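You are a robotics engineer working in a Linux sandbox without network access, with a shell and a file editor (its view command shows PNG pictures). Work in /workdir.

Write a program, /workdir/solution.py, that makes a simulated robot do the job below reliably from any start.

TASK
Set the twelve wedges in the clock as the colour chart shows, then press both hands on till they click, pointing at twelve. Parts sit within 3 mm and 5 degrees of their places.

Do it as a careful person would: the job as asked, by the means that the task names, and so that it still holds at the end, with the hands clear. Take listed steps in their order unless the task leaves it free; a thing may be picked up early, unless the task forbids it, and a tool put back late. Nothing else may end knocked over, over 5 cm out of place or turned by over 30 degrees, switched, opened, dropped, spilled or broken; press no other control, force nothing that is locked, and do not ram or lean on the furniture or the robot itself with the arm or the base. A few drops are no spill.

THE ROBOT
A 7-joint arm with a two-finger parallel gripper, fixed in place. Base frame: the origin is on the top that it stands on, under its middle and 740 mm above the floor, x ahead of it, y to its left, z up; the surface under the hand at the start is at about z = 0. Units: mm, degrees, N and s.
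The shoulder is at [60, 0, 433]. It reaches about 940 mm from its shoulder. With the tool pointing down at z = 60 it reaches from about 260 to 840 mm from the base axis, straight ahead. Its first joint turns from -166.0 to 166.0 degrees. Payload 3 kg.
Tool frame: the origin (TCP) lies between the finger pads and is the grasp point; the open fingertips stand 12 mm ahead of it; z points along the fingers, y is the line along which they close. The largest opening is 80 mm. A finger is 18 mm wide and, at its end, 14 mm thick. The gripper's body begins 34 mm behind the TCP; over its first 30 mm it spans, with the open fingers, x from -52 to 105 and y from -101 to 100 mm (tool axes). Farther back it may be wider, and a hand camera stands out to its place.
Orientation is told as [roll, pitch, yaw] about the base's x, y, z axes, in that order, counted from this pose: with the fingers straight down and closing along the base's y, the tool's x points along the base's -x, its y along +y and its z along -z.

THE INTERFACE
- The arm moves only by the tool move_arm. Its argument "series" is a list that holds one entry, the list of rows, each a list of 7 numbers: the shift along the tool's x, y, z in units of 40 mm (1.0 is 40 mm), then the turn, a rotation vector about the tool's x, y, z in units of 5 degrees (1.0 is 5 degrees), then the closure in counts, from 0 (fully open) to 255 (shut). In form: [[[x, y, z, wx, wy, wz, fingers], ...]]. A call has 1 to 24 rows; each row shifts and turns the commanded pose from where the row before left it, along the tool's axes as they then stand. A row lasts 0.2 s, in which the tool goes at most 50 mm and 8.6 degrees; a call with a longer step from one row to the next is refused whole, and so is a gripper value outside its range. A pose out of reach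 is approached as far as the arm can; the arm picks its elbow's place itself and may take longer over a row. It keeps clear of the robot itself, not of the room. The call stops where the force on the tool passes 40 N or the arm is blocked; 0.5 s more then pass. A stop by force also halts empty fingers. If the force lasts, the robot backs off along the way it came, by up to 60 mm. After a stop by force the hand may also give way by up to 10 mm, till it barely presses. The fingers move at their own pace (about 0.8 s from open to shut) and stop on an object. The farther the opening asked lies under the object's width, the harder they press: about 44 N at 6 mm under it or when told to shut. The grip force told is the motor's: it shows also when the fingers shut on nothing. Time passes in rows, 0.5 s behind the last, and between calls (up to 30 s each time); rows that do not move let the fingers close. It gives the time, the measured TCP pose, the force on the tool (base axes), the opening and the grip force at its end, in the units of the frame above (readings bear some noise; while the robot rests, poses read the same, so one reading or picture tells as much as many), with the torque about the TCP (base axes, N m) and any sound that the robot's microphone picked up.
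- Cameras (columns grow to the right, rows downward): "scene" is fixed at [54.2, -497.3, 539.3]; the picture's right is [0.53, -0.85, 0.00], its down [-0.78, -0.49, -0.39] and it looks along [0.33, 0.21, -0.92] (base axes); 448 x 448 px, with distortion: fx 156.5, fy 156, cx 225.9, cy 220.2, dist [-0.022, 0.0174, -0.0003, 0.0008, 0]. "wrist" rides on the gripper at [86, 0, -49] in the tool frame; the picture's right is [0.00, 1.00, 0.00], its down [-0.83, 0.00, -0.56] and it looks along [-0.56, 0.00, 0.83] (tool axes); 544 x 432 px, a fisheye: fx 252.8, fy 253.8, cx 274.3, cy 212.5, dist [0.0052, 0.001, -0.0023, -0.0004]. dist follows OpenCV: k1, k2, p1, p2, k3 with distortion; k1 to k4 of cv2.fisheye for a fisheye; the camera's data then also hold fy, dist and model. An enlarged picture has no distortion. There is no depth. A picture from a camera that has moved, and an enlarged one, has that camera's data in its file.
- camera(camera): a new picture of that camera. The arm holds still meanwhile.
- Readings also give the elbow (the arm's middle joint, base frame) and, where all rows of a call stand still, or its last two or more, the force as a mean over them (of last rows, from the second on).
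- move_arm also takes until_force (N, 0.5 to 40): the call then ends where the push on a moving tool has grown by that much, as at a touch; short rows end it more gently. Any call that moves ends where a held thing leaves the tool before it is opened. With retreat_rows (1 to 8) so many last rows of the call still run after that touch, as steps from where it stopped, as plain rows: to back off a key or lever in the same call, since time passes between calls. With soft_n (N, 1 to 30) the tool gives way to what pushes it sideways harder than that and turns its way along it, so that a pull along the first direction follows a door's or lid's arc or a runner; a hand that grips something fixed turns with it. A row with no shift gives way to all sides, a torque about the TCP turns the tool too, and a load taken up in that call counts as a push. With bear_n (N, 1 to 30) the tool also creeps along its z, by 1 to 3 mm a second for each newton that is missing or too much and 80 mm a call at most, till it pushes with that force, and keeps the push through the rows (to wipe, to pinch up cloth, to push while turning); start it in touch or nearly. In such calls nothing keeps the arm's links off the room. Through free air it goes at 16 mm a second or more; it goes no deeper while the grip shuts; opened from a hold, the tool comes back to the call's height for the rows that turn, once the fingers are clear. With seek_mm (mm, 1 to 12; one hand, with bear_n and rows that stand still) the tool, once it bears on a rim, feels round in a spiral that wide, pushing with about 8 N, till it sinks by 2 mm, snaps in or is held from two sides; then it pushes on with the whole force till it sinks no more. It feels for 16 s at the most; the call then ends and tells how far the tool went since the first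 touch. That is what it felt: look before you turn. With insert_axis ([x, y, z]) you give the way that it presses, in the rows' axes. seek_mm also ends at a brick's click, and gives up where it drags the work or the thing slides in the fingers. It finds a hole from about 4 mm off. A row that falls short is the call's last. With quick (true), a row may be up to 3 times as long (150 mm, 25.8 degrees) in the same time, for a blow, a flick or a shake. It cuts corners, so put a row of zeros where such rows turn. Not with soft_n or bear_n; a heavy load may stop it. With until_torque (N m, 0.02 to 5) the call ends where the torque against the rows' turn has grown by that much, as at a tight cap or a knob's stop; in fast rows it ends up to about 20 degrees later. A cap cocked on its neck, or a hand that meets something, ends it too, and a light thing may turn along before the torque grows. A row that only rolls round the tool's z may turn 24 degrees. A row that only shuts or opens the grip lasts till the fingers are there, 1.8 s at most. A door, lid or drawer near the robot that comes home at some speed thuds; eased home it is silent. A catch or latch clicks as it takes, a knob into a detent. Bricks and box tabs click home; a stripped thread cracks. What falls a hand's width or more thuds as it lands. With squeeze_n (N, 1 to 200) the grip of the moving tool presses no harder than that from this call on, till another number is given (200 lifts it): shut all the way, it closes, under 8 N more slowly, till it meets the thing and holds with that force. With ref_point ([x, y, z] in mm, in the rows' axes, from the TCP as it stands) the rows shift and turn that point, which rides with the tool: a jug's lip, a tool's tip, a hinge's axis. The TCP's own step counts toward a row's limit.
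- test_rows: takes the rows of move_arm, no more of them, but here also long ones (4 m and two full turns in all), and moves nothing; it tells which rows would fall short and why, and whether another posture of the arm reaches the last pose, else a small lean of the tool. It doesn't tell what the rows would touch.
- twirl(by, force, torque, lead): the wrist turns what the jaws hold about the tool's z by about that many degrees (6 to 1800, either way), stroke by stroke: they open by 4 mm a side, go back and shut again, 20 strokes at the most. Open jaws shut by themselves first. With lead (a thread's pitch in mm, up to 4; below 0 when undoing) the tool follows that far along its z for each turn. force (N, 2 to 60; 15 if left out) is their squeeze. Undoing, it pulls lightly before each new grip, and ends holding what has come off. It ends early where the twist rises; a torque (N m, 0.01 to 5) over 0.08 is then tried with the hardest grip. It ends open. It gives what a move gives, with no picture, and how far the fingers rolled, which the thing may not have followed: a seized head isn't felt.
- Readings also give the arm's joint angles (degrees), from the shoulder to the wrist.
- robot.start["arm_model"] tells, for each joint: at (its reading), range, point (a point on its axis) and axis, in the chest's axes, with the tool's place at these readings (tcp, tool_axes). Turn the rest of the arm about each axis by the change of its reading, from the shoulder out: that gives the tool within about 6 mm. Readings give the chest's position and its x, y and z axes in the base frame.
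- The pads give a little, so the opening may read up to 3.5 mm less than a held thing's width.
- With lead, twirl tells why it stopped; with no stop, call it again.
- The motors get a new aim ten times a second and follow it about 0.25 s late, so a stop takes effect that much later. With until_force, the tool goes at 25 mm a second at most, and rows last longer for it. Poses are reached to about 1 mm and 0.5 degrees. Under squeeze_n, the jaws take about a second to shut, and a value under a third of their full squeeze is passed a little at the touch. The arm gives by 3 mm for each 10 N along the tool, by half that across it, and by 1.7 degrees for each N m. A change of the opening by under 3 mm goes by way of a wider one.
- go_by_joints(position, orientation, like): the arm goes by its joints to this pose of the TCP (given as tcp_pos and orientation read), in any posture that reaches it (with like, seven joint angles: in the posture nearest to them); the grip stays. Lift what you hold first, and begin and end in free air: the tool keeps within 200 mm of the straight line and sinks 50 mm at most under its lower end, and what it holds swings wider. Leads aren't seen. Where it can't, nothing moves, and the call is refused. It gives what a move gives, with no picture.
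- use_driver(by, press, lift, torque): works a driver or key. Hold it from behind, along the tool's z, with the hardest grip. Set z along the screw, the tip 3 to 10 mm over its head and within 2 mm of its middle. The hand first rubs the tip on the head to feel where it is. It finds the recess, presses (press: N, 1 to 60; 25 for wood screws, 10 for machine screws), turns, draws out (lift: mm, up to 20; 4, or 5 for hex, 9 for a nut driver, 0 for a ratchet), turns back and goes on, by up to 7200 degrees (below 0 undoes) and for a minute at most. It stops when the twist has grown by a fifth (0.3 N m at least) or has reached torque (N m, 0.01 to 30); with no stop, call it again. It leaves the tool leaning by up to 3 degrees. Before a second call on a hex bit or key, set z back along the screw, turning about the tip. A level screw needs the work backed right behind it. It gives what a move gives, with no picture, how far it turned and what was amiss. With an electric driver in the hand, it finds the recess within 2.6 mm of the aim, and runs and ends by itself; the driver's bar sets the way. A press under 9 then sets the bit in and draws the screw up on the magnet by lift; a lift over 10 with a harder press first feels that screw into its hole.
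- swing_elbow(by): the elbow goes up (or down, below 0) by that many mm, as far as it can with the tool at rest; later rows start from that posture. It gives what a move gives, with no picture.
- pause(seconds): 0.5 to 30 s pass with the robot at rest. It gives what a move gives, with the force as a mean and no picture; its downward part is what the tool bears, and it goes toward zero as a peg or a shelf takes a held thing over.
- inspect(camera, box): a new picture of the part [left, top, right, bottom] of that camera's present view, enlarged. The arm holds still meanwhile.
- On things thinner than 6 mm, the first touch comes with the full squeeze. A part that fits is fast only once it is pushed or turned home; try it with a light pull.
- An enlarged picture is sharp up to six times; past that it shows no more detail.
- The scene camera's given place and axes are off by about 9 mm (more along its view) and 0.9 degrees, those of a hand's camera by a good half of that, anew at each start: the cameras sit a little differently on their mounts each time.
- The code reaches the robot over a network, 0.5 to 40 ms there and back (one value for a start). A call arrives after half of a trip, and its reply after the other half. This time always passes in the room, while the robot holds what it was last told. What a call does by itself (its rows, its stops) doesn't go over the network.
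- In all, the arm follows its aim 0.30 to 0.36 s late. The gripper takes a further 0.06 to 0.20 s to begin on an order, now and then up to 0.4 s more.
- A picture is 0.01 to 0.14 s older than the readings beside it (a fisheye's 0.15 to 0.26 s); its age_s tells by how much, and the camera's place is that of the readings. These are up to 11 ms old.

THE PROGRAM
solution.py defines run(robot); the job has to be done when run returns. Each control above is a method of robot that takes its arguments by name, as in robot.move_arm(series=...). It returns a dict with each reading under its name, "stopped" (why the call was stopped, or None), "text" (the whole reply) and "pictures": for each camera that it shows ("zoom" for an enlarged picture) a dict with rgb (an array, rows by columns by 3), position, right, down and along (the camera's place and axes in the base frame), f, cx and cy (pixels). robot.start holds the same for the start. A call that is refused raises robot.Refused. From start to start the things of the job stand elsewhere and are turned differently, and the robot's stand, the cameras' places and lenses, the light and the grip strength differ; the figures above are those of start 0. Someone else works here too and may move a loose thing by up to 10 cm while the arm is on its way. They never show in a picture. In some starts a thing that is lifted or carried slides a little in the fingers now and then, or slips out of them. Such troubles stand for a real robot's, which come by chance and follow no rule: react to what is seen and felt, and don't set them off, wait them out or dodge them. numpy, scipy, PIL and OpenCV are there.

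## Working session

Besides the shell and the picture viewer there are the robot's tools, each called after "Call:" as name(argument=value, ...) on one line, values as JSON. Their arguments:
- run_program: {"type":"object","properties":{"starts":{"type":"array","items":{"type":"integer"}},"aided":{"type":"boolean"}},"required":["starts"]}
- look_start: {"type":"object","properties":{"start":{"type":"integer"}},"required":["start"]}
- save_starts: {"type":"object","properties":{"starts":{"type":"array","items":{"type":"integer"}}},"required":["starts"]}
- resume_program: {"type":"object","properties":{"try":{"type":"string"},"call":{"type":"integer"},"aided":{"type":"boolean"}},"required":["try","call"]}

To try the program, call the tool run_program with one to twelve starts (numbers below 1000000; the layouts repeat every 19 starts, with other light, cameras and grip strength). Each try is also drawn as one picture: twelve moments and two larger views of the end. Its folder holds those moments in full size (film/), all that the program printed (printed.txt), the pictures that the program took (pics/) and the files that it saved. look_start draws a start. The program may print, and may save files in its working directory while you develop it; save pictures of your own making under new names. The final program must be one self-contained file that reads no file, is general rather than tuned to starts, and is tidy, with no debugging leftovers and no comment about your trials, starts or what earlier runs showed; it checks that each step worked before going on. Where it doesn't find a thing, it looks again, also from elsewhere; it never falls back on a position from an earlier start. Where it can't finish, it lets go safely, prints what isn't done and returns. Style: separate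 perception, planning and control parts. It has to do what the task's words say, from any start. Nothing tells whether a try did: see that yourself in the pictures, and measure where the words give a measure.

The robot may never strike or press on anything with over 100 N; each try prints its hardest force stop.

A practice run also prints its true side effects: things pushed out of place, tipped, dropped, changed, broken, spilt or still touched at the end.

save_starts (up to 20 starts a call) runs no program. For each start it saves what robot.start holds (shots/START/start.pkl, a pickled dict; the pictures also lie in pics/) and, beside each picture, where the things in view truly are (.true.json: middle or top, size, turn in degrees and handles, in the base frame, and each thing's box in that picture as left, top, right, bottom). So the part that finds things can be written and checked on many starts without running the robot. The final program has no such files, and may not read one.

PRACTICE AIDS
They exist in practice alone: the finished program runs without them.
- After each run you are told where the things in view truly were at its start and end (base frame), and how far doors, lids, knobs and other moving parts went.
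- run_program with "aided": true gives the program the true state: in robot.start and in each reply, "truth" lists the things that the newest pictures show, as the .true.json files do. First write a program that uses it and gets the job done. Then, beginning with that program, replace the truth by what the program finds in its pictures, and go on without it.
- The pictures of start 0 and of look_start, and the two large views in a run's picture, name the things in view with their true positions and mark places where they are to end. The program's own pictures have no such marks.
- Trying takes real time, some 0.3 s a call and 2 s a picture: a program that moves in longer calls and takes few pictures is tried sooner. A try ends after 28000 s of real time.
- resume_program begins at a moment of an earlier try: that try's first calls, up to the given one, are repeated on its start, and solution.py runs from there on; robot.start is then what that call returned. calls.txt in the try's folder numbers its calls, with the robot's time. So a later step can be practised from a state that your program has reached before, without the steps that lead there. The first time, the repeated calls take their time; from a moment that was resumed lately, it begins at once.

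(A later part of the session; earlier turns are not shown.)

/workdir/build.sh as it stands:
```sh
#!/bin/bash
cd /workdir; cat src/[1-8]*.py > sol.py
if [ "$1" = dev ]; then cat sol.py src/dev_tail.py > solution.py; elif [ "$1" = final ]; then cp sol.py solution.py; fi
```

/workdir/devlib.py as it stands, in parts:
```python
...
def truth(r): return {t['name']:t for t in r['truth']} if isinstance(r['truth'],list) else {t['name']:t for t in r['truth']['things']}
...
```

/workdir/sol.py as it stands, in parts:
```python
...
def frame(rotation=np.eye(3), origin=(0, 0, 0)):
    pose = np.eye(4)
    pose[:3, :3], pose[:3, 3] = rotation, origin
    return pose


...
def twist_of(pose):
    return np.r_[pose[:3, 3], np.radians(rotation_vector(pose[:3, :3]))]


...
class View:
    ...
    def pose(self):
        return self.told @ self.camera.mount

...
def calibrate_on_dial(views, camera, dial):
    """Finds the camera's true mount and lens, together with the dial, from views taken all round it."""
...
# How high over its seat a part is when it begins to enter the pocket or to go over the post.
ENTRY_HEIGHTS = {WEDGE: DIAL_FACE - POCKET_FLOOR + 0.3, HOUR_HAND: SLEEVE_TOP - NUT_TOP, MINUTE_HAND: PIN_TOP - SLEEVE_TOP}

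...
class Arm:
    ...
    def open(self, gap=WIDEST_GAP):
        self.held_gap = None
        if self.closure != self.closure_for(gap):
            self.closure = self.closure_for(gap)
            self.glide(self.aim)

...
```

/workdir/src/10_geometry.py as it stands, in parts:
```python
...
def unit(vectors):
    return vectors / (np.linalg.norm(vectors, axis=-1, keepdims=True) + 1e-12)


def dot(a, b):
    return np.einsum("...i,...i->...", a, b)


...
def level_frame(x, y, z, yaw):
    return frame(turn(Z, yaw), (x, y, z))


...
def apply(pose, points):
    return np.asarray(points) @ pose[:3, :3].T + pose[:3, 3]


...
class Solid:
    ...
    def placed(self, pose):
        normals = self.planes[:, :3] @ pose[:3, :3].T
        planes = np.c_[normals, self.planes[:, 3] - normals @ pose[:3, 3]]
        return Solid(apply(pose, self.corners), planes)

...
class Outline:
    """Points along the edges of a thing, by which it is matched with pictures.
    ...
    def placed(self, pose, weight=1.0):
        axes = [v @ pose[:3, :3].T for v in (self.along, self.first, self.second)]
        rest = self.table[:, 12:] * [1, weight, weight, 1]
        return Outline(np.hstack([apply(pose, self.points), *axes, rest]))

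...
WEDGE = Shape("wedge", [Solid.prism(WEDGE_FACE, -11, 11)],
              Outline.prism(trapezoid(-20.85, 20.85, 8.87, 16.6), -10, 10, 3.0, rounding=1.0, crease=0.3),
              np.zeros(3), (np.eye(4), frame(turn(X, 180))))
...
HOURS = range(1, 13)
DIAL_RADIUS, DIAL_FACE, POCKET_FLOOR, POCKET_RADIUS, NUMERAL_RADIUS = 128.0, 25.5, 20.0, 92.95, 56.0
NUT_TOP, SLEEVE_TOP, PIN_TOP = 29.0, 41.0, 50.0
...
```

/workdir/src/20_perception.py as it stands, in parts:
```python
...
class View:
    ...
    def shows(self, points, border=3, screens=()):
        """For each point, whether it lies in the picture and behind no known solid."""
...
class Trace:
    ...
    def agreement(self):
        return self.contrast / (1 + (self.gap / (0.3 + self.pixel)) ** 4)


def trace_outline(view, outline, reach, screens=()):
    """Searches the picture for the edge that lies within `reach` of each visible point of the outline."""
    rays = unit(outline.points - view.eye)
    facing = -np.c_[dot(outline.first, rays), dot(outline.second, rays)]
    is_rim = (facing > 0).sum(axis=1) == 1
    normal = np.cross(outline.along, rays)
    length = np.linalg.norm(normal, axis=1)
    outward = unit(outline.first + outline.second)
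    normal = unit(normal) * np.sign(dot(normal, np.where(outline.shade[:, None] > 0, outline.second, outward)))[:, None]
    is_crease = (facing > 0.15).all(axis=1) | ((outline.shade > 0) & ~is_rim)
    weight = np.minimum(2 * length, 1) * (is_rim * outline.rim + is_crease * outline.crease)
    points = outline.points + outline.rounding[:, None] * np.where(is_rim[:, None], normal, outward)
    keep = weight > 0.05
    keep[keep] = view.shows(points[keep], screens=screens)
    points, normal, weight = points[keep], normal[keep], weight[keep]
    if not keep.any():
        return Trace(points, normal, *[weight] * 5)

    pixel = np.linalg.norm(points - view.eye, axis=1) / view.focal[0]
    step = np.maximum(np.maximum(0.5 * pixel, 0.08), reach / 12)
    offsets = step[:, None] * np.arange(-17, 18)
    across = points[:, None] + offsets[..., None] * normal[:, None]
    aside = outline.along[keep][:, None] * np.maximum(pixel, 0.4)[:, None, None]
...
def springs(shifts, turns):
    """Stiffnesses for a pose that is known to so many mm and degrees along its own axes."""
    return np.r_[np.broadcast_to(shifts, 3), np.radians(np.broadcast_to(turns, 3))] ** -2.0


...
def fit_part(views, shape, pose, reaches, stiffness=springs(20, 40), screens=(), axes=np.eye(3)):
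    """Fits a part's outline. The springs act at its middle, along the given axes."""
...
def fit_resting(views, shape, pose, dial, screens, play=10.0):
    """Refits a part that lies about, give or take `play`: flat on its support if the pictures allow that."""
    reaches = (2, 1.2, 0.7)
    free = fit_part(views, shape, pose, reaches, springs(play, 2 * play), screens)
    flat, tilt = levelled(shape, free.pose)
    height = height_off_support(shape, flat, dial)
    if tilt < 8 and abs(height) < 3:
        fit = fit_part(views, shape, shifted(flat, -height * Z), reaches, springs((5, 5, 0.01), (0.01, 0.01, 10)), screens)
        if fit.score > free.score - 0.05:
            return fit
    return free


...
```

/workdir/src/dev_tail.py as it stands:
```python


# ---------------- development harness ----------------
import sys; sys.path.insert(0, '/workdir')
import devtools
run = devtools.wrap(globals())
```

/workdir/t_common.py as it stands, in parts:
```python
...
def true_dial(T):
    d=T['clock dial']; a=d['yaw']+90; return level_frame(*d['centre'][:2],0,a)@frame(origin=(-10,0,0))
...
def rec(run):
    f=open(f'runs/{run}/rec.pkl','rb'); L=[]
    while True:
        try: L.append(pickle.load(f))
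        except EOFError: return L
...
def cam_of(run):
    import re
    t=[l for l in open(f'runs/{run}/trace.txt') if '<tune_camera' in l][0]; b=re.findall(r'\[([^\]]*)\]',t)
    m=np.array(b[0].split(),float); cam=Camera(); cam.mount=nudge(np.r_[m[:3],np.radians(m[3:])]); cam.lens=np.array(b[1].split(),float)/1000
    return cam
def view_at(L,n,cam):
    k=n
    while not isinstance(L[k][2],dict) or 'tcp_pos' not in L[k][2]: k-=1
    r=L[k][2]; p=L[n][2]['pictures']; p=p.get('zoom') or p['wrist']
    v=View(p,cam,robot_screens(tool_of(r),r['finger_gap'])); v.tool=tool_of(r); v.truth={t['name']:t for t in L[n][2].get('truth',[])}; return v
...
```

View /workdir/v/a.png

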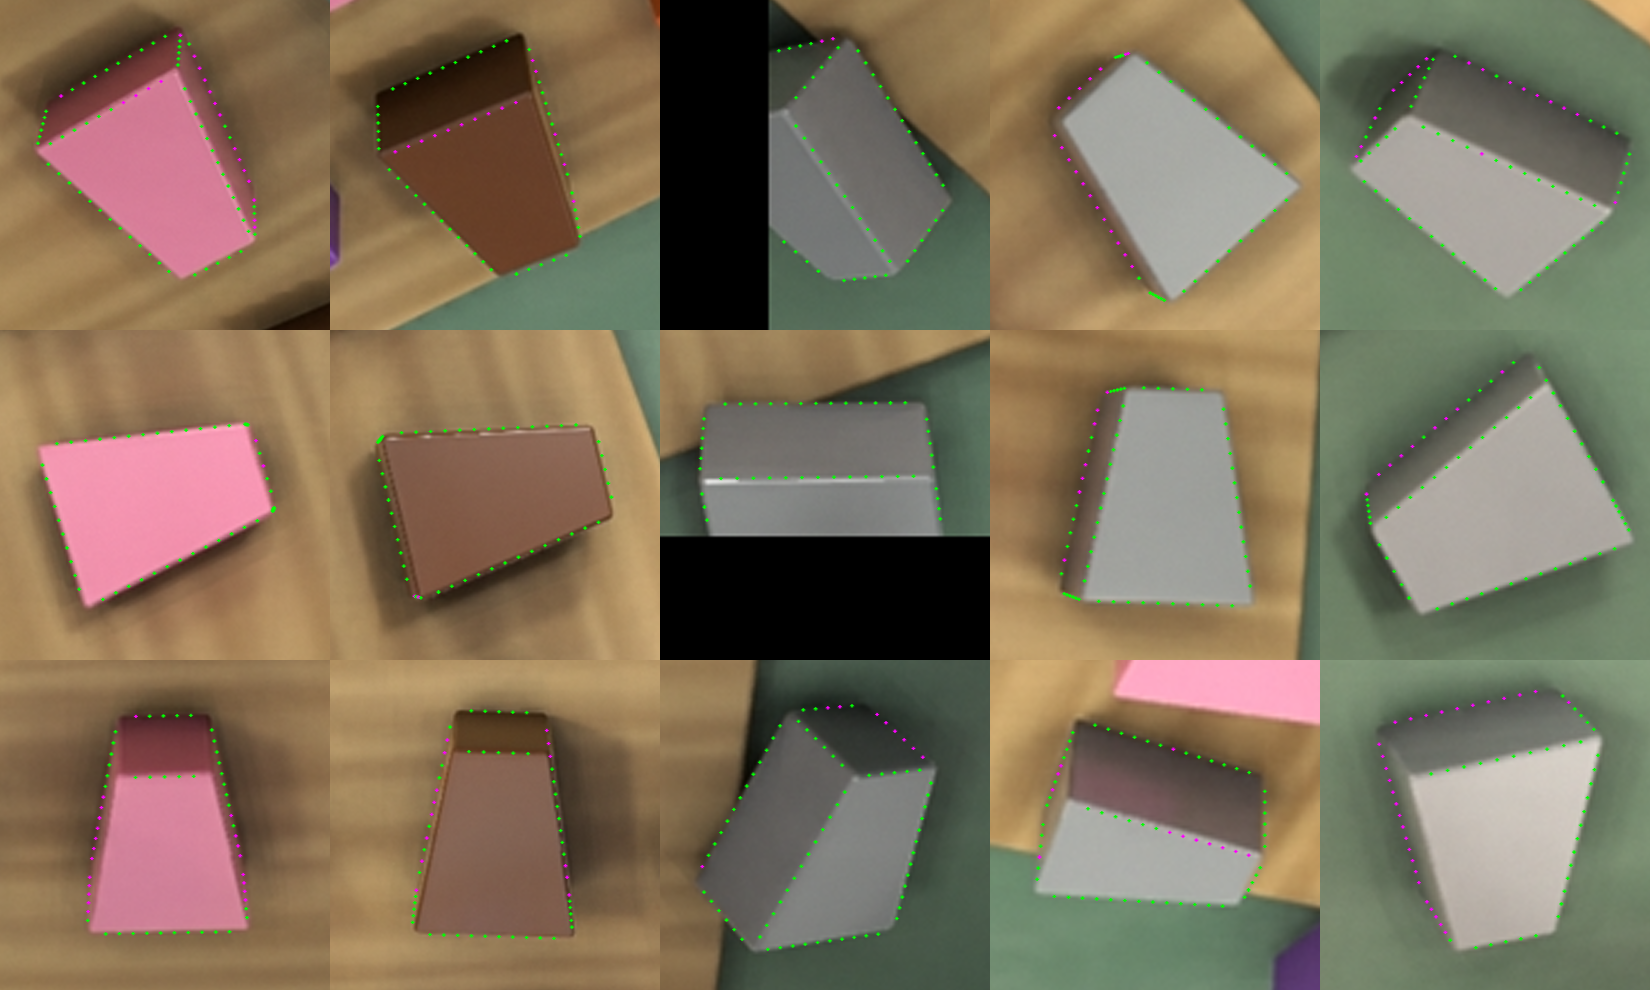

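```bash
cd /workdir && cat > t_y.py <<'EOF'
from t_common import *
import sys
def true_wedge(t): return level_frame(*t['centre'],t['yaw']+90)
rows=[]
for run in sys.argv[1:]:
    L=rec(run); cam=cam_of(run); lines=open(f'runs/{run}/trace.txt').read().split('\n')
    ends=[int(l.split()[0]) for l in lines if '<find_parts' in l]; starts=[int(l.split()[0]) for l in lines if '>examine' in l]
    for e in ends:
        s=max(x for x in starts if x<e); views=[view_at(L,n,cam) for n in range(s+1,e+1) if L[n][0]=='inspect']
        if len(views)<3: continue
        for nm,t in views[0].truth.items():
            if not nm.endswith('wedge') or t['tilt']>0 or t['centre'][2]>20: continue
            P=true_wedge(t)
            if not all(v.shows(apply(P,WEDGE.corners)).all() for v in views): continue
            f=fit_part(views,WEDGE,P,(1.5,1,.7),springs((5,5,.01),(.01,.01,10)))
            for v in views:
                O=WEDGE.outline.placed(f.pose)
                for key in np.unique(O.table[:,3:12].round(3),axis=0):
                    o=Outline(O.table[(np.abs(O.table[:,3:12]-key)<.002).all(axis=1)]); tr=trace_outline(v,o,.5)
                    if len(tr.gap)<3: continue
                    ray=unit(o.points.mean(0)-v.eye); f1,f2=-o.first[0]@ray,-o.second[0]@ray
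                    kind='top' if o.first[0,2]>.9 else 'bot' if o.first[0,2]<-.9 else 'ver'
                    rows.append((kind,bool(tr.is_rim[0]),f1,f2,np.median(tr.gap),tr.contrast.mean(),tr.agreement.mean(),np.median(tr.pixel)))
for kind in ('top','bot','ver'):
  for rim in (True,False):
    R=np.array([r[2:] for r in rows if r[0]==kind and r[1]==rim])
    if not len(R): continue
    key=R[:,1] if kind!='ver' else (R[:,:2].max(1) if rim else R[:,:2].min(1))
    for lo,hi in ((-1,-.4),(-.4,-.15),(-.15,0),(0,.07),(.07,.15),(.15,.25),(.25,.4),(.4,.55),(.55,1)):
        m=(key>=lo)&(key<hi)
        if m.sum()>3: g=R[m,2]; print(kind,'rim' if rim else 'crease',lo,hi,m.sum(),f'med {np.median(g):.2f} mad {1.48*np.median(np.abs(g-np.median(g))):.2f} contrast {R[m,3].mean():.2f} agree {R[m,4].mean():.2f}')
EOF
python t_y.py 013_start0 013_start3 013_start7 013_start9
```

```text
top rim -1 -0.4 103 med -0.18 mad 0.26 contrast 0.97 agree 0.92
top rim -0.4 -0.15 132 med -0.10 mad 0.19 contrast 0.96 agree 0.92
top rim -0.15 0 117 med -0.02 mad 0.18 contrast 0.96 agree 0.94
top crease 0.15 0.25 55 med 0.15 mad 0.44 contrast 0.96 agree 0.88
top crease 0.25 0.4 54 med 0.31 mad 0.37 contrast 0.98 agree 0.88
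top crease 0.4 0.55 28 med 0.27 mad 0.30 contrast 0.98 agree 0.84
top crease 0.55 1 34 med 0.57 mad 0.49 contrast 0.98 agree 0.65
bot rim 0 0.07 57 med -0.39 mad 0.58 contrast 0.95 agree 0.74
bot rim 0.07 0.15 49 med -0.12 mad 0.81 contrast 0.91 agree 0.53
bot rim 0.15 0.25 54 med 0.13 mad 0.37 contrast 0.88 agree 0.74
bot rim 0.25 0.4 52 med 0.12 mad 0.23 contrast 0.90 agree 0.78
bot rim 0.4 0.55 31 med 0.20 mad 0.25 contrast 0.91 agree 0.83
bot rim 0.55 1 29 med 0.38 mad 0.27 contrast 0.94 agree 0.83
ver rim 0 0.07 61 med -0.19 mad 0.37 contrast 0.97 agree 0.85
ver rim 0.07 0.15 48 med -0.42 mad 0.58 contrast 0.95 agree 0.65
ver rim 0.15 0.25 67 med 0.00 mad 0.23 contrast 0.93 agree 0.83
ver rim 0.25 0.4 50 med 0.05 mad 0.21 contrast 0.94 agree 0.90
ver rim 0.4 0.55 32 med -0.02 mad 0.13 contrast 0.95 agree 0.94
ver rim 0.55 1 35 med -0.09 mad 0.19 contrast 0.95 agree 0.94
ver crease 0.15 0.25 25 med 0.19 mad 0.30 contrast 0.90 agree 0.78
ver crease 0.25 0.4 22 med 0.20 mad 0.35 contrast 0.82 agree 0.67
```

```bash
cd /workdir && cat > ed.py <<'EOF'
def sub(path, old, new, count=1):
    s=open(path).read(); assert old in s, (path, old[:60]); open(path,'w').write(s.replace(old,new,count))
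def between(path, a, b, new):
    s=open(path).read(); i=s.index(a); j=s.index(b,i) if b else len(s); open(path,'w').write(s[:i]+new+s[j:])
G,P,N,C='src/10_geometry.py','src/20_perception.py','src/30_planning.py','src/40_control.py'
EOF
python - <<'EOF'
from ed import *
between(P,"    rays = unit(outline.points - view.eye)\n    facing","    keep = weight > 0.05",'''    rays = unit(outline.points - view.eye)
    facing = -np.c_[dot(outline.first, rays), dot(outline.second, rays)]
    most, least, glossy = facing.max(axis=1), facing.min(axis=1), outline.rounding > 0
    is_rim = (most > 0) & (least <= 0.15 * glossy)
    is_crease = ~is_rim & ((least > 0.15) | (outline.shade > 0))
    normal = np.cross(outline.along, rays)
    weight = np.minimum(2 * np.linalg.norm(normal, axis=1), 1) * (is_rim * outline.rim + is_crease * outline.crease)
    outward = unit(sum(face * (2 - face[:, 2:]) for face in (outline.first, outline.second)))
    # A glossy face seen at a slant mirrors the ground, and a lower edge lies in its own shadow.
    weight *= np.where(glossy, np.clip((most - 0.1) / 0.25, 0, 1) * (1 + 0.4 * np.minimum(outward[:, 2], 0)), 1)
    normal = unit(normal) * np.sign(dot(normal, np.where(outline.shade[:, None] > 0, outline.second, outward)))[:, None]
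    points = outline.points + outline.rounding[:, None] * np.where(is_rim[:, None], normal, outward)
''')
sub(G,"rounding=1.0, crease=0.3","rounding=1.0, crease=0.5")
EOF
./build.sh dev; python t_x.py 013_start0 013_start9 013_start7
```

```text
013_start0 13 14
  red we/wed s0.97 t0/0 low-0.0 e[-0.2 -0.1 -0. ] y0.3
  black /wed s0.93 t0/0 low8.0 e[ 0.4  0.3 -0. ] y-0.5
  minute/min s0.92 t0/0 low8.0 y-0.2
  green /wed s0.93 t0/0 low-0.0 e[ 0.9 -0.1 -0. ] y0.1
  yellow/wed s0.91 t30/29 low-0.7 e[-0.2 -0.3 -0.3] y2.7
  blue w/wed s0.90 t0/0 low8.0 e[ 0.3  0.3 -0. ] y0.1
  pink w/wed s0.93 t0/0 low8.0 e[ 0.2 -0.1 -0. ] y0.1
  teal w/wed s0.93 t0/0 low8.0 e[ 0.1 -0.2 -0. ] y0.5
  grey w/wed s0.89 t0/0 low8.0 e[ 0.7  0.3 -0. ] y-0.0
  orange/wed s0.92 t0/0 low8.0 e[-0.4  0.6 -0. ] y-0.4
  brown /wed s0.73 t0/0 low8.0 e[ 0.7 -0.6 -0. ] y-0.3
  hour h/hou s0.94 t1/0 low6.9 y0.1
  purple/wed s0.88 t11/12 low-0.4 e[-0.2  0.  -0.2] y-0.5
013_start9 12 28
  purple/wed s0.92 t0/0 low7.2 e[ 0.5 -0.2 -0.8] y0.2
  orange/wed s0.87 t0/0 low8.0 e[-0.   0.7 -0. ] y-0.2
  pink w/wed s0.86 t0/0 low8.0 e[-0.1  0.7 -0. ] y0.4
  teal w/wed s0.86 t0/0 low8.0 e[-0.3  0.9 -0. ] y0.4
  brown /wed s0.85 t0/0 low8.0 e[ 0.1  0.6 -0. ] y-0.4
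  green /wed s0.90 t0/0 low8.0 e[-0.1  0.5 -0. ] y-0.0
  yellow/wed s0.95 t1/0 low6.7 e[ 0.3  0.8 -1. ] y0.1
  blue w/wed s0.95 t0/0 low8.0 e[-0.6  0.1 -0. ] y0.5
  black /wed s0.87 t0/0 low8.0 e[-0.2  1.  -0. ] y0.5
  white /wed s0.94 t16/16 low-0.9 e[ 0.  -0.2 -0.8] y-0.9
  red we/wed s0.94 t0/0 low-0.0 e[-0.   0.5 -0. ] y-0.1
  hour h/hou s0.76 t2/0 low6.1 y-0.2
013_start7 13 12
  pink w/wed s0.91 t0/0 low8.0 e[-0.7  0.1 -0. ] y-0.3
  grey w/wed s0.81 t0/0 low-0.0 e[-0.2 -0.2 -0. ] y0.1
  brown /wed s0.87 t0/0 low8.0 e[ 0.  -0.5  0. ] y-0.0
  orange/wed s0.83 t0/0 low8.0 e[ 0.1 -0.2  0. ] y-0.2
  teal w/wed s0.95 t0/0 low8.0 e[-0.6  0.5 -0. ] y-0.1
  hour h/hou s0.93 t0/0 low8.0 y0.1
  purple/wed s0.92 t0/0 low-0.0 e[-0.5 -0.  -0. ] y0.1
  red we/wed s0.92 t0/0 low8.0 e[-0.4  0.4  0. ] y0.8
  blue w/wed s0.97 t0/0 low8.0 e[-0.3  0.2 -0. ] y0.2
  black /wed s0.92 t0/0 low8.0 e[-0.3  0.3  0. ] y0.8
  green /wed s0.89 t1/0 low6.8 e[-0.   0.7 -0.9] y0.2
  yellow/wed s0.89 t0/0 low8.0 e[-0.7  0.3 -0. ] y0.7
  white /wed s0.82 t0/0 low-0.0 e[-0.6  0.3 -0. ] y-1.5
```

```bash
cd /workdir && cat > t_y.py <<'EOF'
from t_common import *
import sys
def true_wedge(t): return level_frame(*t['centre'],t['yaw']+90)
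for run in sys.argv[1:]:
  L=rec(run); lines=open(f'runs/{run}/trace.txt').read().split('\n'); tc=[int(l.split()[0]) for l in lines if '<tune_camera' in l][0]
  ends=[int(l.split()[0]) for l in lines if '<find_parts' in l]; starts=[int(l.split()[0]) for l in lines if '>examine' in l]
  for dz in (0,.5):
    cam=cam_of(run); V=[view_at(L,n,cam) for n in range(1,tc+1) if L[n][0]=='inspect']
    d=true_dial(V[0].truth); d[2,3]=dz
    src=open('sol.py').read()
    f=calibrate_on_dial(V,cam,d) if dz==0 else None
    if dz:
        o=sol.dial_outline; sol.dial_outline=lambda *a:o(*a).placed(frame(origin=(0,0,dz))); d[2,3]=0; f=calibrate_on_dial(V,cam,d); sol.dial_outline=o
    E=[]
    for e in ends:
        s=max(x for x in starts if x<e); views=[view_at(L,n,cam) for n in range(s+1,e+1) if L[n][0]=='inspect']
        if len(views)<3: continue
        for nm,t in views[0].truth.items():
            if not nm.endswith('wedge') or t['tilt']>0 or t['centre'][2]>20: continue
            P=true_wedge(t)
            if not all(v.shows(apply(P,WEDGE.corners)).all() for v in views): continue
            g=fit_part(views,WEDGE,P,(1.5,1,.7,.7)); E.append([*(g.pose[:3,3]-t['centre']),g.score])
    E=np.array(E); m=twist_of(cam.mount); print(run,dz,round(f.score,3),m[:3],np.degrees(m[3:]),cam.lens*1000,len(E),E.mean(0),E.std(0))
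EOF
python t_y.py 013_start0 013_start3 013_start7 013_start9
```

```text
013_start0 0 0.97 [  1.51  -0.76 -10.18] [-0.1  -0.14  0.47] [-0.83  2.44  1.79] 11 [ 0.02  0.28 -0.76  0.93] [0.33 0.28 0.28 0.06]
013_start0 0.5 0.969 [  1.52  -0.08 -10.58] [-0.05 -0.14  0.47] [-0.86  3.1   1.49] 12 [ 0.05  0.27 -0.44  0.92] [0.32 0.26 0.3  0.06]
013_start3 0 0.975 [2.1  2.41 1.98] [0.42 0.25 0.06] [-0.21  3.06  1.67] 11 [ 0.49  0.1  -0.64  0.91] [0.34 0.5  0.25 0.03]
013_start3 0.5 0.976 [2.09 3.05 1.58] [0.43 0.26 0.07] [-0.18  4.44  1.37] 11 [ 0.5   0.06 -0.33  0.9 ] [0.35 0.48 0.25 0.03]
013_start7 0 0.974 [ 4.11  4.68 -0.11] [0.48 0.28 0.58] [-0.63  2.1   1.51] 16 [-0.34  0.24 -0.32  0.9 ] [0.31 0.29 0.22 0.04]
013_start7 0.5 0.974 [ 4.14  5.31 -0.47] [0.52 0.28 0.58] [-0.41  2.91  1.06] 16 [-0.31  0.23 -0.    0.89] [0.31 0.3  0.23 0.04]
013_start9 0 0.973 [-2.03 -2.43 -0.69] [0.16 0.06 0.26] [0.37 0.53 0.18] 14 [ 0.06  0.56 -0.47  0.92] [0.23 0.34 0.14 0.03]
013_start9 0.5 0.972 [-1.98 -1.83 -1.2 ] [0.19 0.07 0.27] [1.   1.27 0.13] 14 [ 0.04  0.54 -0.15  0.92] [0.28 0.36 0.17 0.03]
```

```bash
cd /workdir && python - <<'EOF'
from ed import *
sub(G,"= 128.0, 25.5, 20.0","= 128.0, 26.0, 20.0")
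sub(C,"DIAL_FACE - POCKET_FLOOR + 0.3","DIAL_FACE - POCKET_FLOOR")
sub(P,"        if fit.score > free.score - 0.05:","        if fit.score > free.score - (0.15 if tilt < 3 else 0.06):")
EOF
echo '{}' > dev.json; ./build.sh dev; python -c "import solution"
```

```text
(no output)
```

Call:
run_program(starts=[0,2,4,9,14,17], aided=true)

```text
start 0: the program ran to its end; ended at 643 s after 382 calls; force stops 0; side effects: none; picture: runs/018_start0/film.png
truly, at the start (base frame, mm): clock dial middle [310.0, -214.0, 25.0], turned -96.0 degrees; yellow wedge middle [179.0, -529.0, 16.0], turned -5.0 degrees; orange wedge middle [266.0, -15.0, 19.0], turned 151.0 degrees; red wedge middle [328.0, -636.0, 11.0], turned 90.0 degrees; pink wedge middle [317.0, 77.0, 19.0], turned -86.0 degrees; purple wedge middle [234.0, 191.0, 15.0], turned 173.0 degrees; blue wedge middle [310.0, -427.0, 19.0], turned -92.0 degrees; teal wedge middle [368.0, 3.0, 19.0], turned 126.0 degrees; green wedge middle [145.0, -429.0, 11.0], turned 147.0 degrees; brown wedge middle [246.0, 96.0, 19.0], turned 128.0 degrees; black wedge middle [299.0, -502.0, 19.0], turned -32.0 degrees; grey wedge middle [308.0, 144.0, 19.0], turned -80.0 degrees; white wedge middle [100.0, -612.0, 11.0], turned -99.0 degrees; hour hand middle [371.0, 123.0, 14.0], turned 125.0 degrees; minute hand middle [373.0, -559.0, 15.0], turned -151.0 degrees; wedge board middle [315.0, -495.0, 4.0], turned -90.0 degrees
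truly, at the end (base frame, mm): clock dial middle [309.0, -213.0, 25.0], turned -96.0 degrees; yellow wedge middle [391.0, -222.0, 31.0], turned -96.0 degrees; orange wedge middle [373.0, -267.0, 31.0], turned -127.0 degrees; red wedge middle [336.0, -297.0, 31.0], turned -156.0 degrees; pink wedge middle [288.0, -304.0, 31.0], turned 174.0 degrees; purple wedge middle [244.0, -287.0, 31.0], turned 143.0 degrees; blue wedge middle [213.0, -249.0, 31.0], turned 114.0 degrees; teal wedge middle [206.0, -202.0, 31.0], turned 84.0 degrees; green wedge middle [223.0, -157.0, 31.0], turned 54.0 degrees; brown wedge middle [261.0, -126.0, 31.0], turned 24.0 degrees; black wedge middle [309.0, -120.0, 31.0], turned -7.0 degrees; grey wedge middle [354.0, -137.0, 31.0], turned -37.0 degrees; white wedge middle [384.0, -174.0, 31.0], turned -66.0 degrees; hour hand middle [312.0, -213.0, 35.0], turned -97.0 degrees; minute hand middle [319.0, -214.0, 49.0], turned -96.0 degrees; colour chart middle [595.0, -74.0, 133.0], turned -88.0 degrees
Done: all parts sit within 0.6 mm and 0.8 degrees of their places; both hands clicked.
calls 382 sim 643 real 843 cpu 72

start 2: the program ran to its end; ended at 1082 s after 613 calls; force stops 0; side effects: none; picture: runs/018_start2/film.png
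truly, at the start (base frame, mm): clock dial middle [325.0, -15.0, 25.0], turned -90.0 degrees; yellow wedge middle [187.0, -293.0, 18.0], turned 59.0 degrees; orange wedge middle [210.0, 211.0, 19.0], turned -91.0 degrees; red wedge middle [372.0, -460.0, 11.0], turned 152.0 degrees; pink wedge middle [296.0, 271.0, 19.0], turned -99.0 degrees; purple wedge middle [248.0, 376.0, 19.0], turned -155.0 degrees; blue wedge middle [309.0, -219.0, 19.0], turned -89.0 degrees; teal wedge middle [314.0, 166.0, 19.0], turned 25.0 degrees; green wedge middle [130.0, -213.0, 11.0], turned 38.0 degrees; brown wedge middle [216.0, 279.0, 19.0], turned -103.0 degrees; black wedge middle [313.0, -287.0, 19.0], turned -79.0 degrees; grey wedge middle [316.0, 362.0, 19.0], turned 64.0 degrees; white wedge middle [108.0, -448.0, 11.0], turned -134.0 degrees; hour hand middle [436.0, 307.0, 14.0], turned -51.0 degrees; minute hand middle [394.0, -244.0, 15.0], turned 88.0 degrees; wedge board middle [318.0, -287.0, 4.0], turned -87.0 degrees
truly, at the end (base frame, mm): clock dial middle [326.0, -13.0, 25.0], turned -90.0 degrees; yellow wedge middle [409.0, -13.0, 31.0], turned -90.0 degrees; orange wedge middle [397.0, -60.0, 31.0], turned -120.0 degrees; red wedge middle [362.0, -94.0, 31.0], turned -149.0 degrees; pink wedge middle [316.0, -106.0, 31.0], turned 180.0 degrees; purple wedge middle [270.0, -94.0, 31.0], turned 150.0 degrees; blue wedge middle [235.0, -60.0, 31.0], turned 120.0 degrees; teal wedge middle [120.0, 380.0, 11.0], turned 72.0 degrees; green wedge middle [236.0, 33.0, 31.0], turned 60.0 degrees; brown wedge middle [270.0, 68.0, 31.0], turned 30.0 degrees; black wedge middle [316.0, 80.0, 31.0], turned -1.0 degrees; grey wedge middle [363.0, 67.0, 31.0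], turned -30.0 degrees; white wedge middle [397.0, 33.0, 31.0], turned -60.0 degrees; hour hand middle [436.0, 307.0, 14.0], turned -51.0 degrees; minute hand middle [394.0, -244.0, 15.0], turned 88.0 degrees; colour chart middle [586.0, 130.0, 133.0], turned -88.0 degrees
Not done: wedge 6, hour hand, minute hand not in place.
calls 613 sim 1082 real 1201 cpu 175

start 4: the program ran to its end; ended at 1419 s after 822 calls; force stops 0; side effects: none; picture: runs/018_start4/film.png
truly, at the start (base frame, mm): clock dial middle [292.0, 276.0, 25.0], turned -80.0 degrees; yellow wedge middle [243.0, 3.0, 19.0], turned -85.0 degrees; orange wedge middle [230.0, 508.0, 19.0], turned -86.0 degrees; red wedge middle [353.0, -84.0, 19.0], turned 8.0 degrees; pink wedge middle [346.0, 578.0, 19.0], turned 171.0 degrees; purple wedge middle [246.0, 674.0, 19.0], turned 87.0 degrees; blue wedge middle [376.0, 65.0, 19.0], turned 123.0 degrees; teal wedge middle [323.0, 481.0, 19.0], turned -18.0 degrees; green wedge middle [196.0, 65.0, 17.0], turned -62.0 degrees; brown wedge middle [231.0, 576.0, 19.0], turned -98.0 degrees; black wedge middle [327.0, -11.0, 19.0], turned -56.0 degrees; grey wedge middle [415.0, 621.0, 19.0], turned -20.0 degrees; white wedge middle [344.0, -156.0, 11.0], turned 105.0 degrees; hour hand middle [444.0, 540.0, 13.0], turned 90.0 degrees; minute hand middle [589.0, 7.0, 7.0], turned 151.0 degrees; colour chart middle [590.0, 503.0, 133.0], turned -88.0 degrees
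truly, at the end (base frame, mm): clock dial middle [293.0, 276.0, 25.0], turned -80.0 degrees; yellow wedge middle [375.0, 291.0, 31.0], turned -79.0 degrees; orange wedge middle [371.0, 243.0, 31.0], turned -110.0 degrees; red wedge middle [344.0, 204.0, 31.0], turned -140.0 degrees; pink wedge middle [300.0, 183.0, 31.0], turned -170.0 degrees; purple wedge middle [252.0, 187.0, 31.0], turned 160.0 degrees; blue wedge middle [212.0, 215.0, 31.0], turned 130.0 degrees; teal wedge middle [192.0, 258.0, 31.0], turned 100.0 degrees; green wedge middle [196.0, 306.0, 31.0], turned 71.0 degrees; brown wedge middle [224.0, 346.0, 31.0], turned 40.0 degrees; black wedge middle [267.0, 366.0, 31.0], turned 9.0 degrees; grey wedge middle [315.0, 362.0, 31.0], turned -20.0 degrees; white wedge middle [355.0, 335.0, 31.0], turned -50.0 degrees; hour hand middle [297.0, 277.0, 35.0], turned -80.0 degrees; minute hand middle [318.0, 259.0, 32.0], turned -177.0 degrees; wedge board middle [316.0, 575.0, 4.0], turned -91.0 degrees
Not done: minute hand not in place.
calls 822 sim 1419 real 1645 cpu 291

start 9: the program ran to its end; ended at 352 s after 206 calls; force stops 0; side effects: none; picture: runs/018_start9/film.png
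truly, at the start (base frame, mm): clock dial middle [356.0, -85.0, 25.0], turned -131.0 degrees; yellow wedge middle [132.0, -213.0, 19.0], turned 72.0 degrees; orange wedge middle [446.0, 139.0, 19.0], turned -138.0 degrees; red wedge middle [87.0, -441.0, 11.0], turned 86.0 degrees; pink wedge middle [548.0, 116.0, 19.0], turned -147.0 degrees; purple wedge middle [556.0, 204.0, 19.0], turned -58.0 degrees; blue wedge middle [199.0, -241.0, 19.0], turned -138.0 degrees; teal wedge middle [494.0, 75.0, 19.0], turned -145.0 degrees; green wedge middle [178.0, -167.0, 19.0], turned -146.0 degrees; brown wedge middle [500.0, 180.0, 19.0], turned -150.0 degrees; black wedge middle [150.0, -289.0, 19.0], turned -128.0 degrees; grey wedge middle [667.0, 157.0, 15.0], turned -157.0 degrees; white wedge middle [26.0, -323.0, 17.0], turned 128.0 degrees; hour hand middle [649.0, 20.0, 14.0], turned -119.0 degrees; minute hand middle [265.0, -348.0, 22.0], turned 28.0 degrees; wedge board middle [153.0, -292.0, 4.0], turned -136.0 degrees
truly, at the end (base frame, mm): clock dial middle [356.0, -85.0, 25.0], turned -131.0 degrees; yellow wedge middle [132.0, -213.0, 19.0], turned 72.0 degrees; orange wedge middle [379.0, -167.0, 31.0], turned -161.0 degrees; red wedge middle [331.0, -170.0, 31.0], turned 169.0 degrees; pink wedge middle [288.0, -149.0, 31.0], turned 140.0 degrees; purple wedge middle [261.0, -110.0, 31.0], turned 109.0 degrees; blue wedge middle [266.0, -213.0, 22.0], turned 162.0 degrees; teal wedge middle [494.0, 75.0, 19.0], turned -145.0 degrees; green wedge middle [178.0, -167.0, 19.0], turned -146.0 degrees; brown wedge middle [500.0, 180.0, 19.0], turned -150.0 degrees; black wedge middle [150.0, -289.0, 19.0], turned -128.0 degrees; grey wedge middle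 [667.0, 157.0, 15.0], turned -157.0 degrees; white wedge middle [26.0, -323.0, 17.0], turned 128.0 degrees; hour hand middle [649.0, 20.0, 14.0], turned -119.0 degrees; minute hand middle [265.0, -348.0, 22.0], turned 27.0 degrees; wedge board middle [153.0, -292.0, 4.0], turned -136.0 degrees
Stopped early: no place was found to lay the wedge 5 down.
Not done: wedge 5, wedge 6, wedge 7, wedge 8, wedge 9, wedge 10, wedge 11, wedge 12, hour hand, minute hand not in place.
calls 206 sim 352 real 523 cpu 62

start 14: the program ran to its end; ended at 864 s after 470 calls; force stops 0; side effects: none; picture: runs/018_start14/film.png
truly, at the start (base frame, mm): clock dial middle [306.0, 179.0, 25.0], turned -94.0 degrees; yellow wedge middle [169.0, -116.0, 14.0], turned -174.0 degrees; orange wedge middle [230.0, 397.0, 19.0], turned -85.0 degrees; red wedge middle [426.0, -252.0, 11.0], turned 138.0 degrees; pink wedge middle [310.0, 465.0, 19.0], turned -93.0 degrees; purple wedge middle [226.0, 619.0, 11.0], turned -118.0 degrees; blue wedge middle [301.0, -2.0, 19.0], turned 9.0 degrees; teal wedge middle [364.0, 349.0, 15.0], turned 80.0 degrees; green wedge middle [167.0, -20.0, 14.0], turned -87.0 degrees; brown wedge middle [230.0, 465.0, 19.0], turned -97.0 degrees; black wedge middle [321.0, -105.0, 19.0], turned 42.0 degrees; grey wedge middle [289.0, 597.0, 11.0], turned 4.0 degrees; white wedge middle [83.0, -228.0, 11.0], turned -15.0 degrees; hour hand middle [418.0, 494.0, 14.0], turned 177.0 degrees; minute hand middle [397.0, -166.0, 15.0], turned 130.0 degrees; wedge board middle [315.0, 465.0, 4.0], turned -90.0 degrees
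truly, at the end (base frame, mm): clock dial middle [306.0, 179.0, 25.0], turned -94.0 degrees; yellow wedge middle [389.0, 173.0, 31.0], turned -94.0 degrees; orange wedge middle [373.0, 128.0, 31.0], turned -124.0 degrees; red wedge middle [337.0, 97.0, 31.0], turned -154.0 degrees; pink wedge middle [290.0, 87.0, 31.0], turned 176.0 degrees; purple wedge middle [245.0, 102.0, 31.0], turned 146.0 degrees; blue wedge middle [213.0, 139.0, 31.0], turned 116.0 degrees; teal wedge middle [203.0, 187.0, 31.0], turned 86.0 degrees; green wedge middle [167.0, -20.0, 14.0], turned -87.0 degrees; brown wedge middle [255.0, 264.0, 31.0], turned 26.0 degrees; black wedge middle [303.0, 273.0, 31.0], turned -4.0 degrees; grey wedge middle [348.0, 257.0, 31.0], turned -35.0 degrees; white wedge middle [380.0, 221.0, 31.0], turned -64.0 degrees; hour hand middle [418.0, 494.0, 14.0], turned 177.0 degrees; minute hand middle [397.0, -166.0, 15.0], turned 130.0 degrees; wedge board middle [315.0, -95.0, 4.0], turned -90.0 degrees
Not done: wedge 7, hour hand, minute hand not in place.
calls 470 sim 864 real 1012 cpu 167

start 17: the program ran to its end; ended at 656 s after 404 calls; force stops 0; side effects: none; picture: runs/018_start17/film.png
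truly, at the start (base frame, mm): clock dial middle [297.0, -422.0, 25.0], turned -99.0 degrees; yellow wedge middle [241.0, -701.0, 19.0], turned -91.0 degrees; orange wedge middle [254.0, -201.0, 19.0], turned -117.0 degrees; red wedge middle [325.0, -798.0, 19.0], turned 11.0 degrees; pink wedge middle [307.0, -134.0, 19.0], turned -93.0 degrees; purple wedge middle [270.0, 31.0, 11.0], turned -64.0 degrees; blue wedge middle [328.0, -643.0, 19.0], turned -98.0 degrees; teal wedge middle [357.0, -213.0, 19.0], turned -156.0 degrees; green wedge middle [137.0, -636.0, 11.0], turned 71.0 degrees; brown wedge middle [227.0, -135.0, 19.0], turned -97.0 degrees; black wedge middle [336.0, -708.0, 19.0], turned 2.0 degrees; grey wedge middle [345.0, -14.0, 16.0], turned -128.0 degrees; white wedge middle [131.0, -714.0, 11.0], turned 65.0 degrees; hour hand middle [411.0, -106.0, 14.0], turned -7.0 degrees; minute hand middle [422.0, -714.0, 15.0], turned -111.0 degrees
truly, at the end (base frame, mm): clock dial middle [297.0, -422.0, 25.0], turned -99.0 degrees; yellow wedge middle [379.0, -434.0, 31.0], turned -99.0 degrees; orange wedge middle [254.0, -333.0, 31.0], turned 21.0 degrees; red wedge middle [321.0, -507.0, 31.0], turned -158.0 degrees; pink wedge middle [273.0, -513.0, 31.0], turned 171.0 degrees; purple wedge middle [270.0, 31.0, 11.0], turned -64.0 degrees; blue wedge middle [201.0, -454.0, 31.0], turned 111.0 degrees; teal wedge middle [195.0, -406.0, 31.0], turned 81.0 degrees; green wedge middle [215.0, -362.0, 31.0], turned 51.0 degrees; brown wedge middle [360.0, -479.0, 31.0], turned -129.0 degrees; black wedge middle [346.0, -348.0, 31.0], turned -38.0 degrees; grey wedge middle [374.0, -387.0, 31.0], turned -69.0 degrees; white wedge middle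 [302.0, -328.0, 31.0], turned -9.0 degrees; hour hand middle [411.0, -106.0, 14.0], turned -7.0 degrees; minute hand middle [422.0, -714.0, 15.0], turned -111.0 degrees; wedge board middle [326.0, -711.0, 4.0], turned -96.0 degrees
Not done: wedge 4, hour hand, minute hand not in place.
calls 404 sim 656 real 849 cpu 82
```

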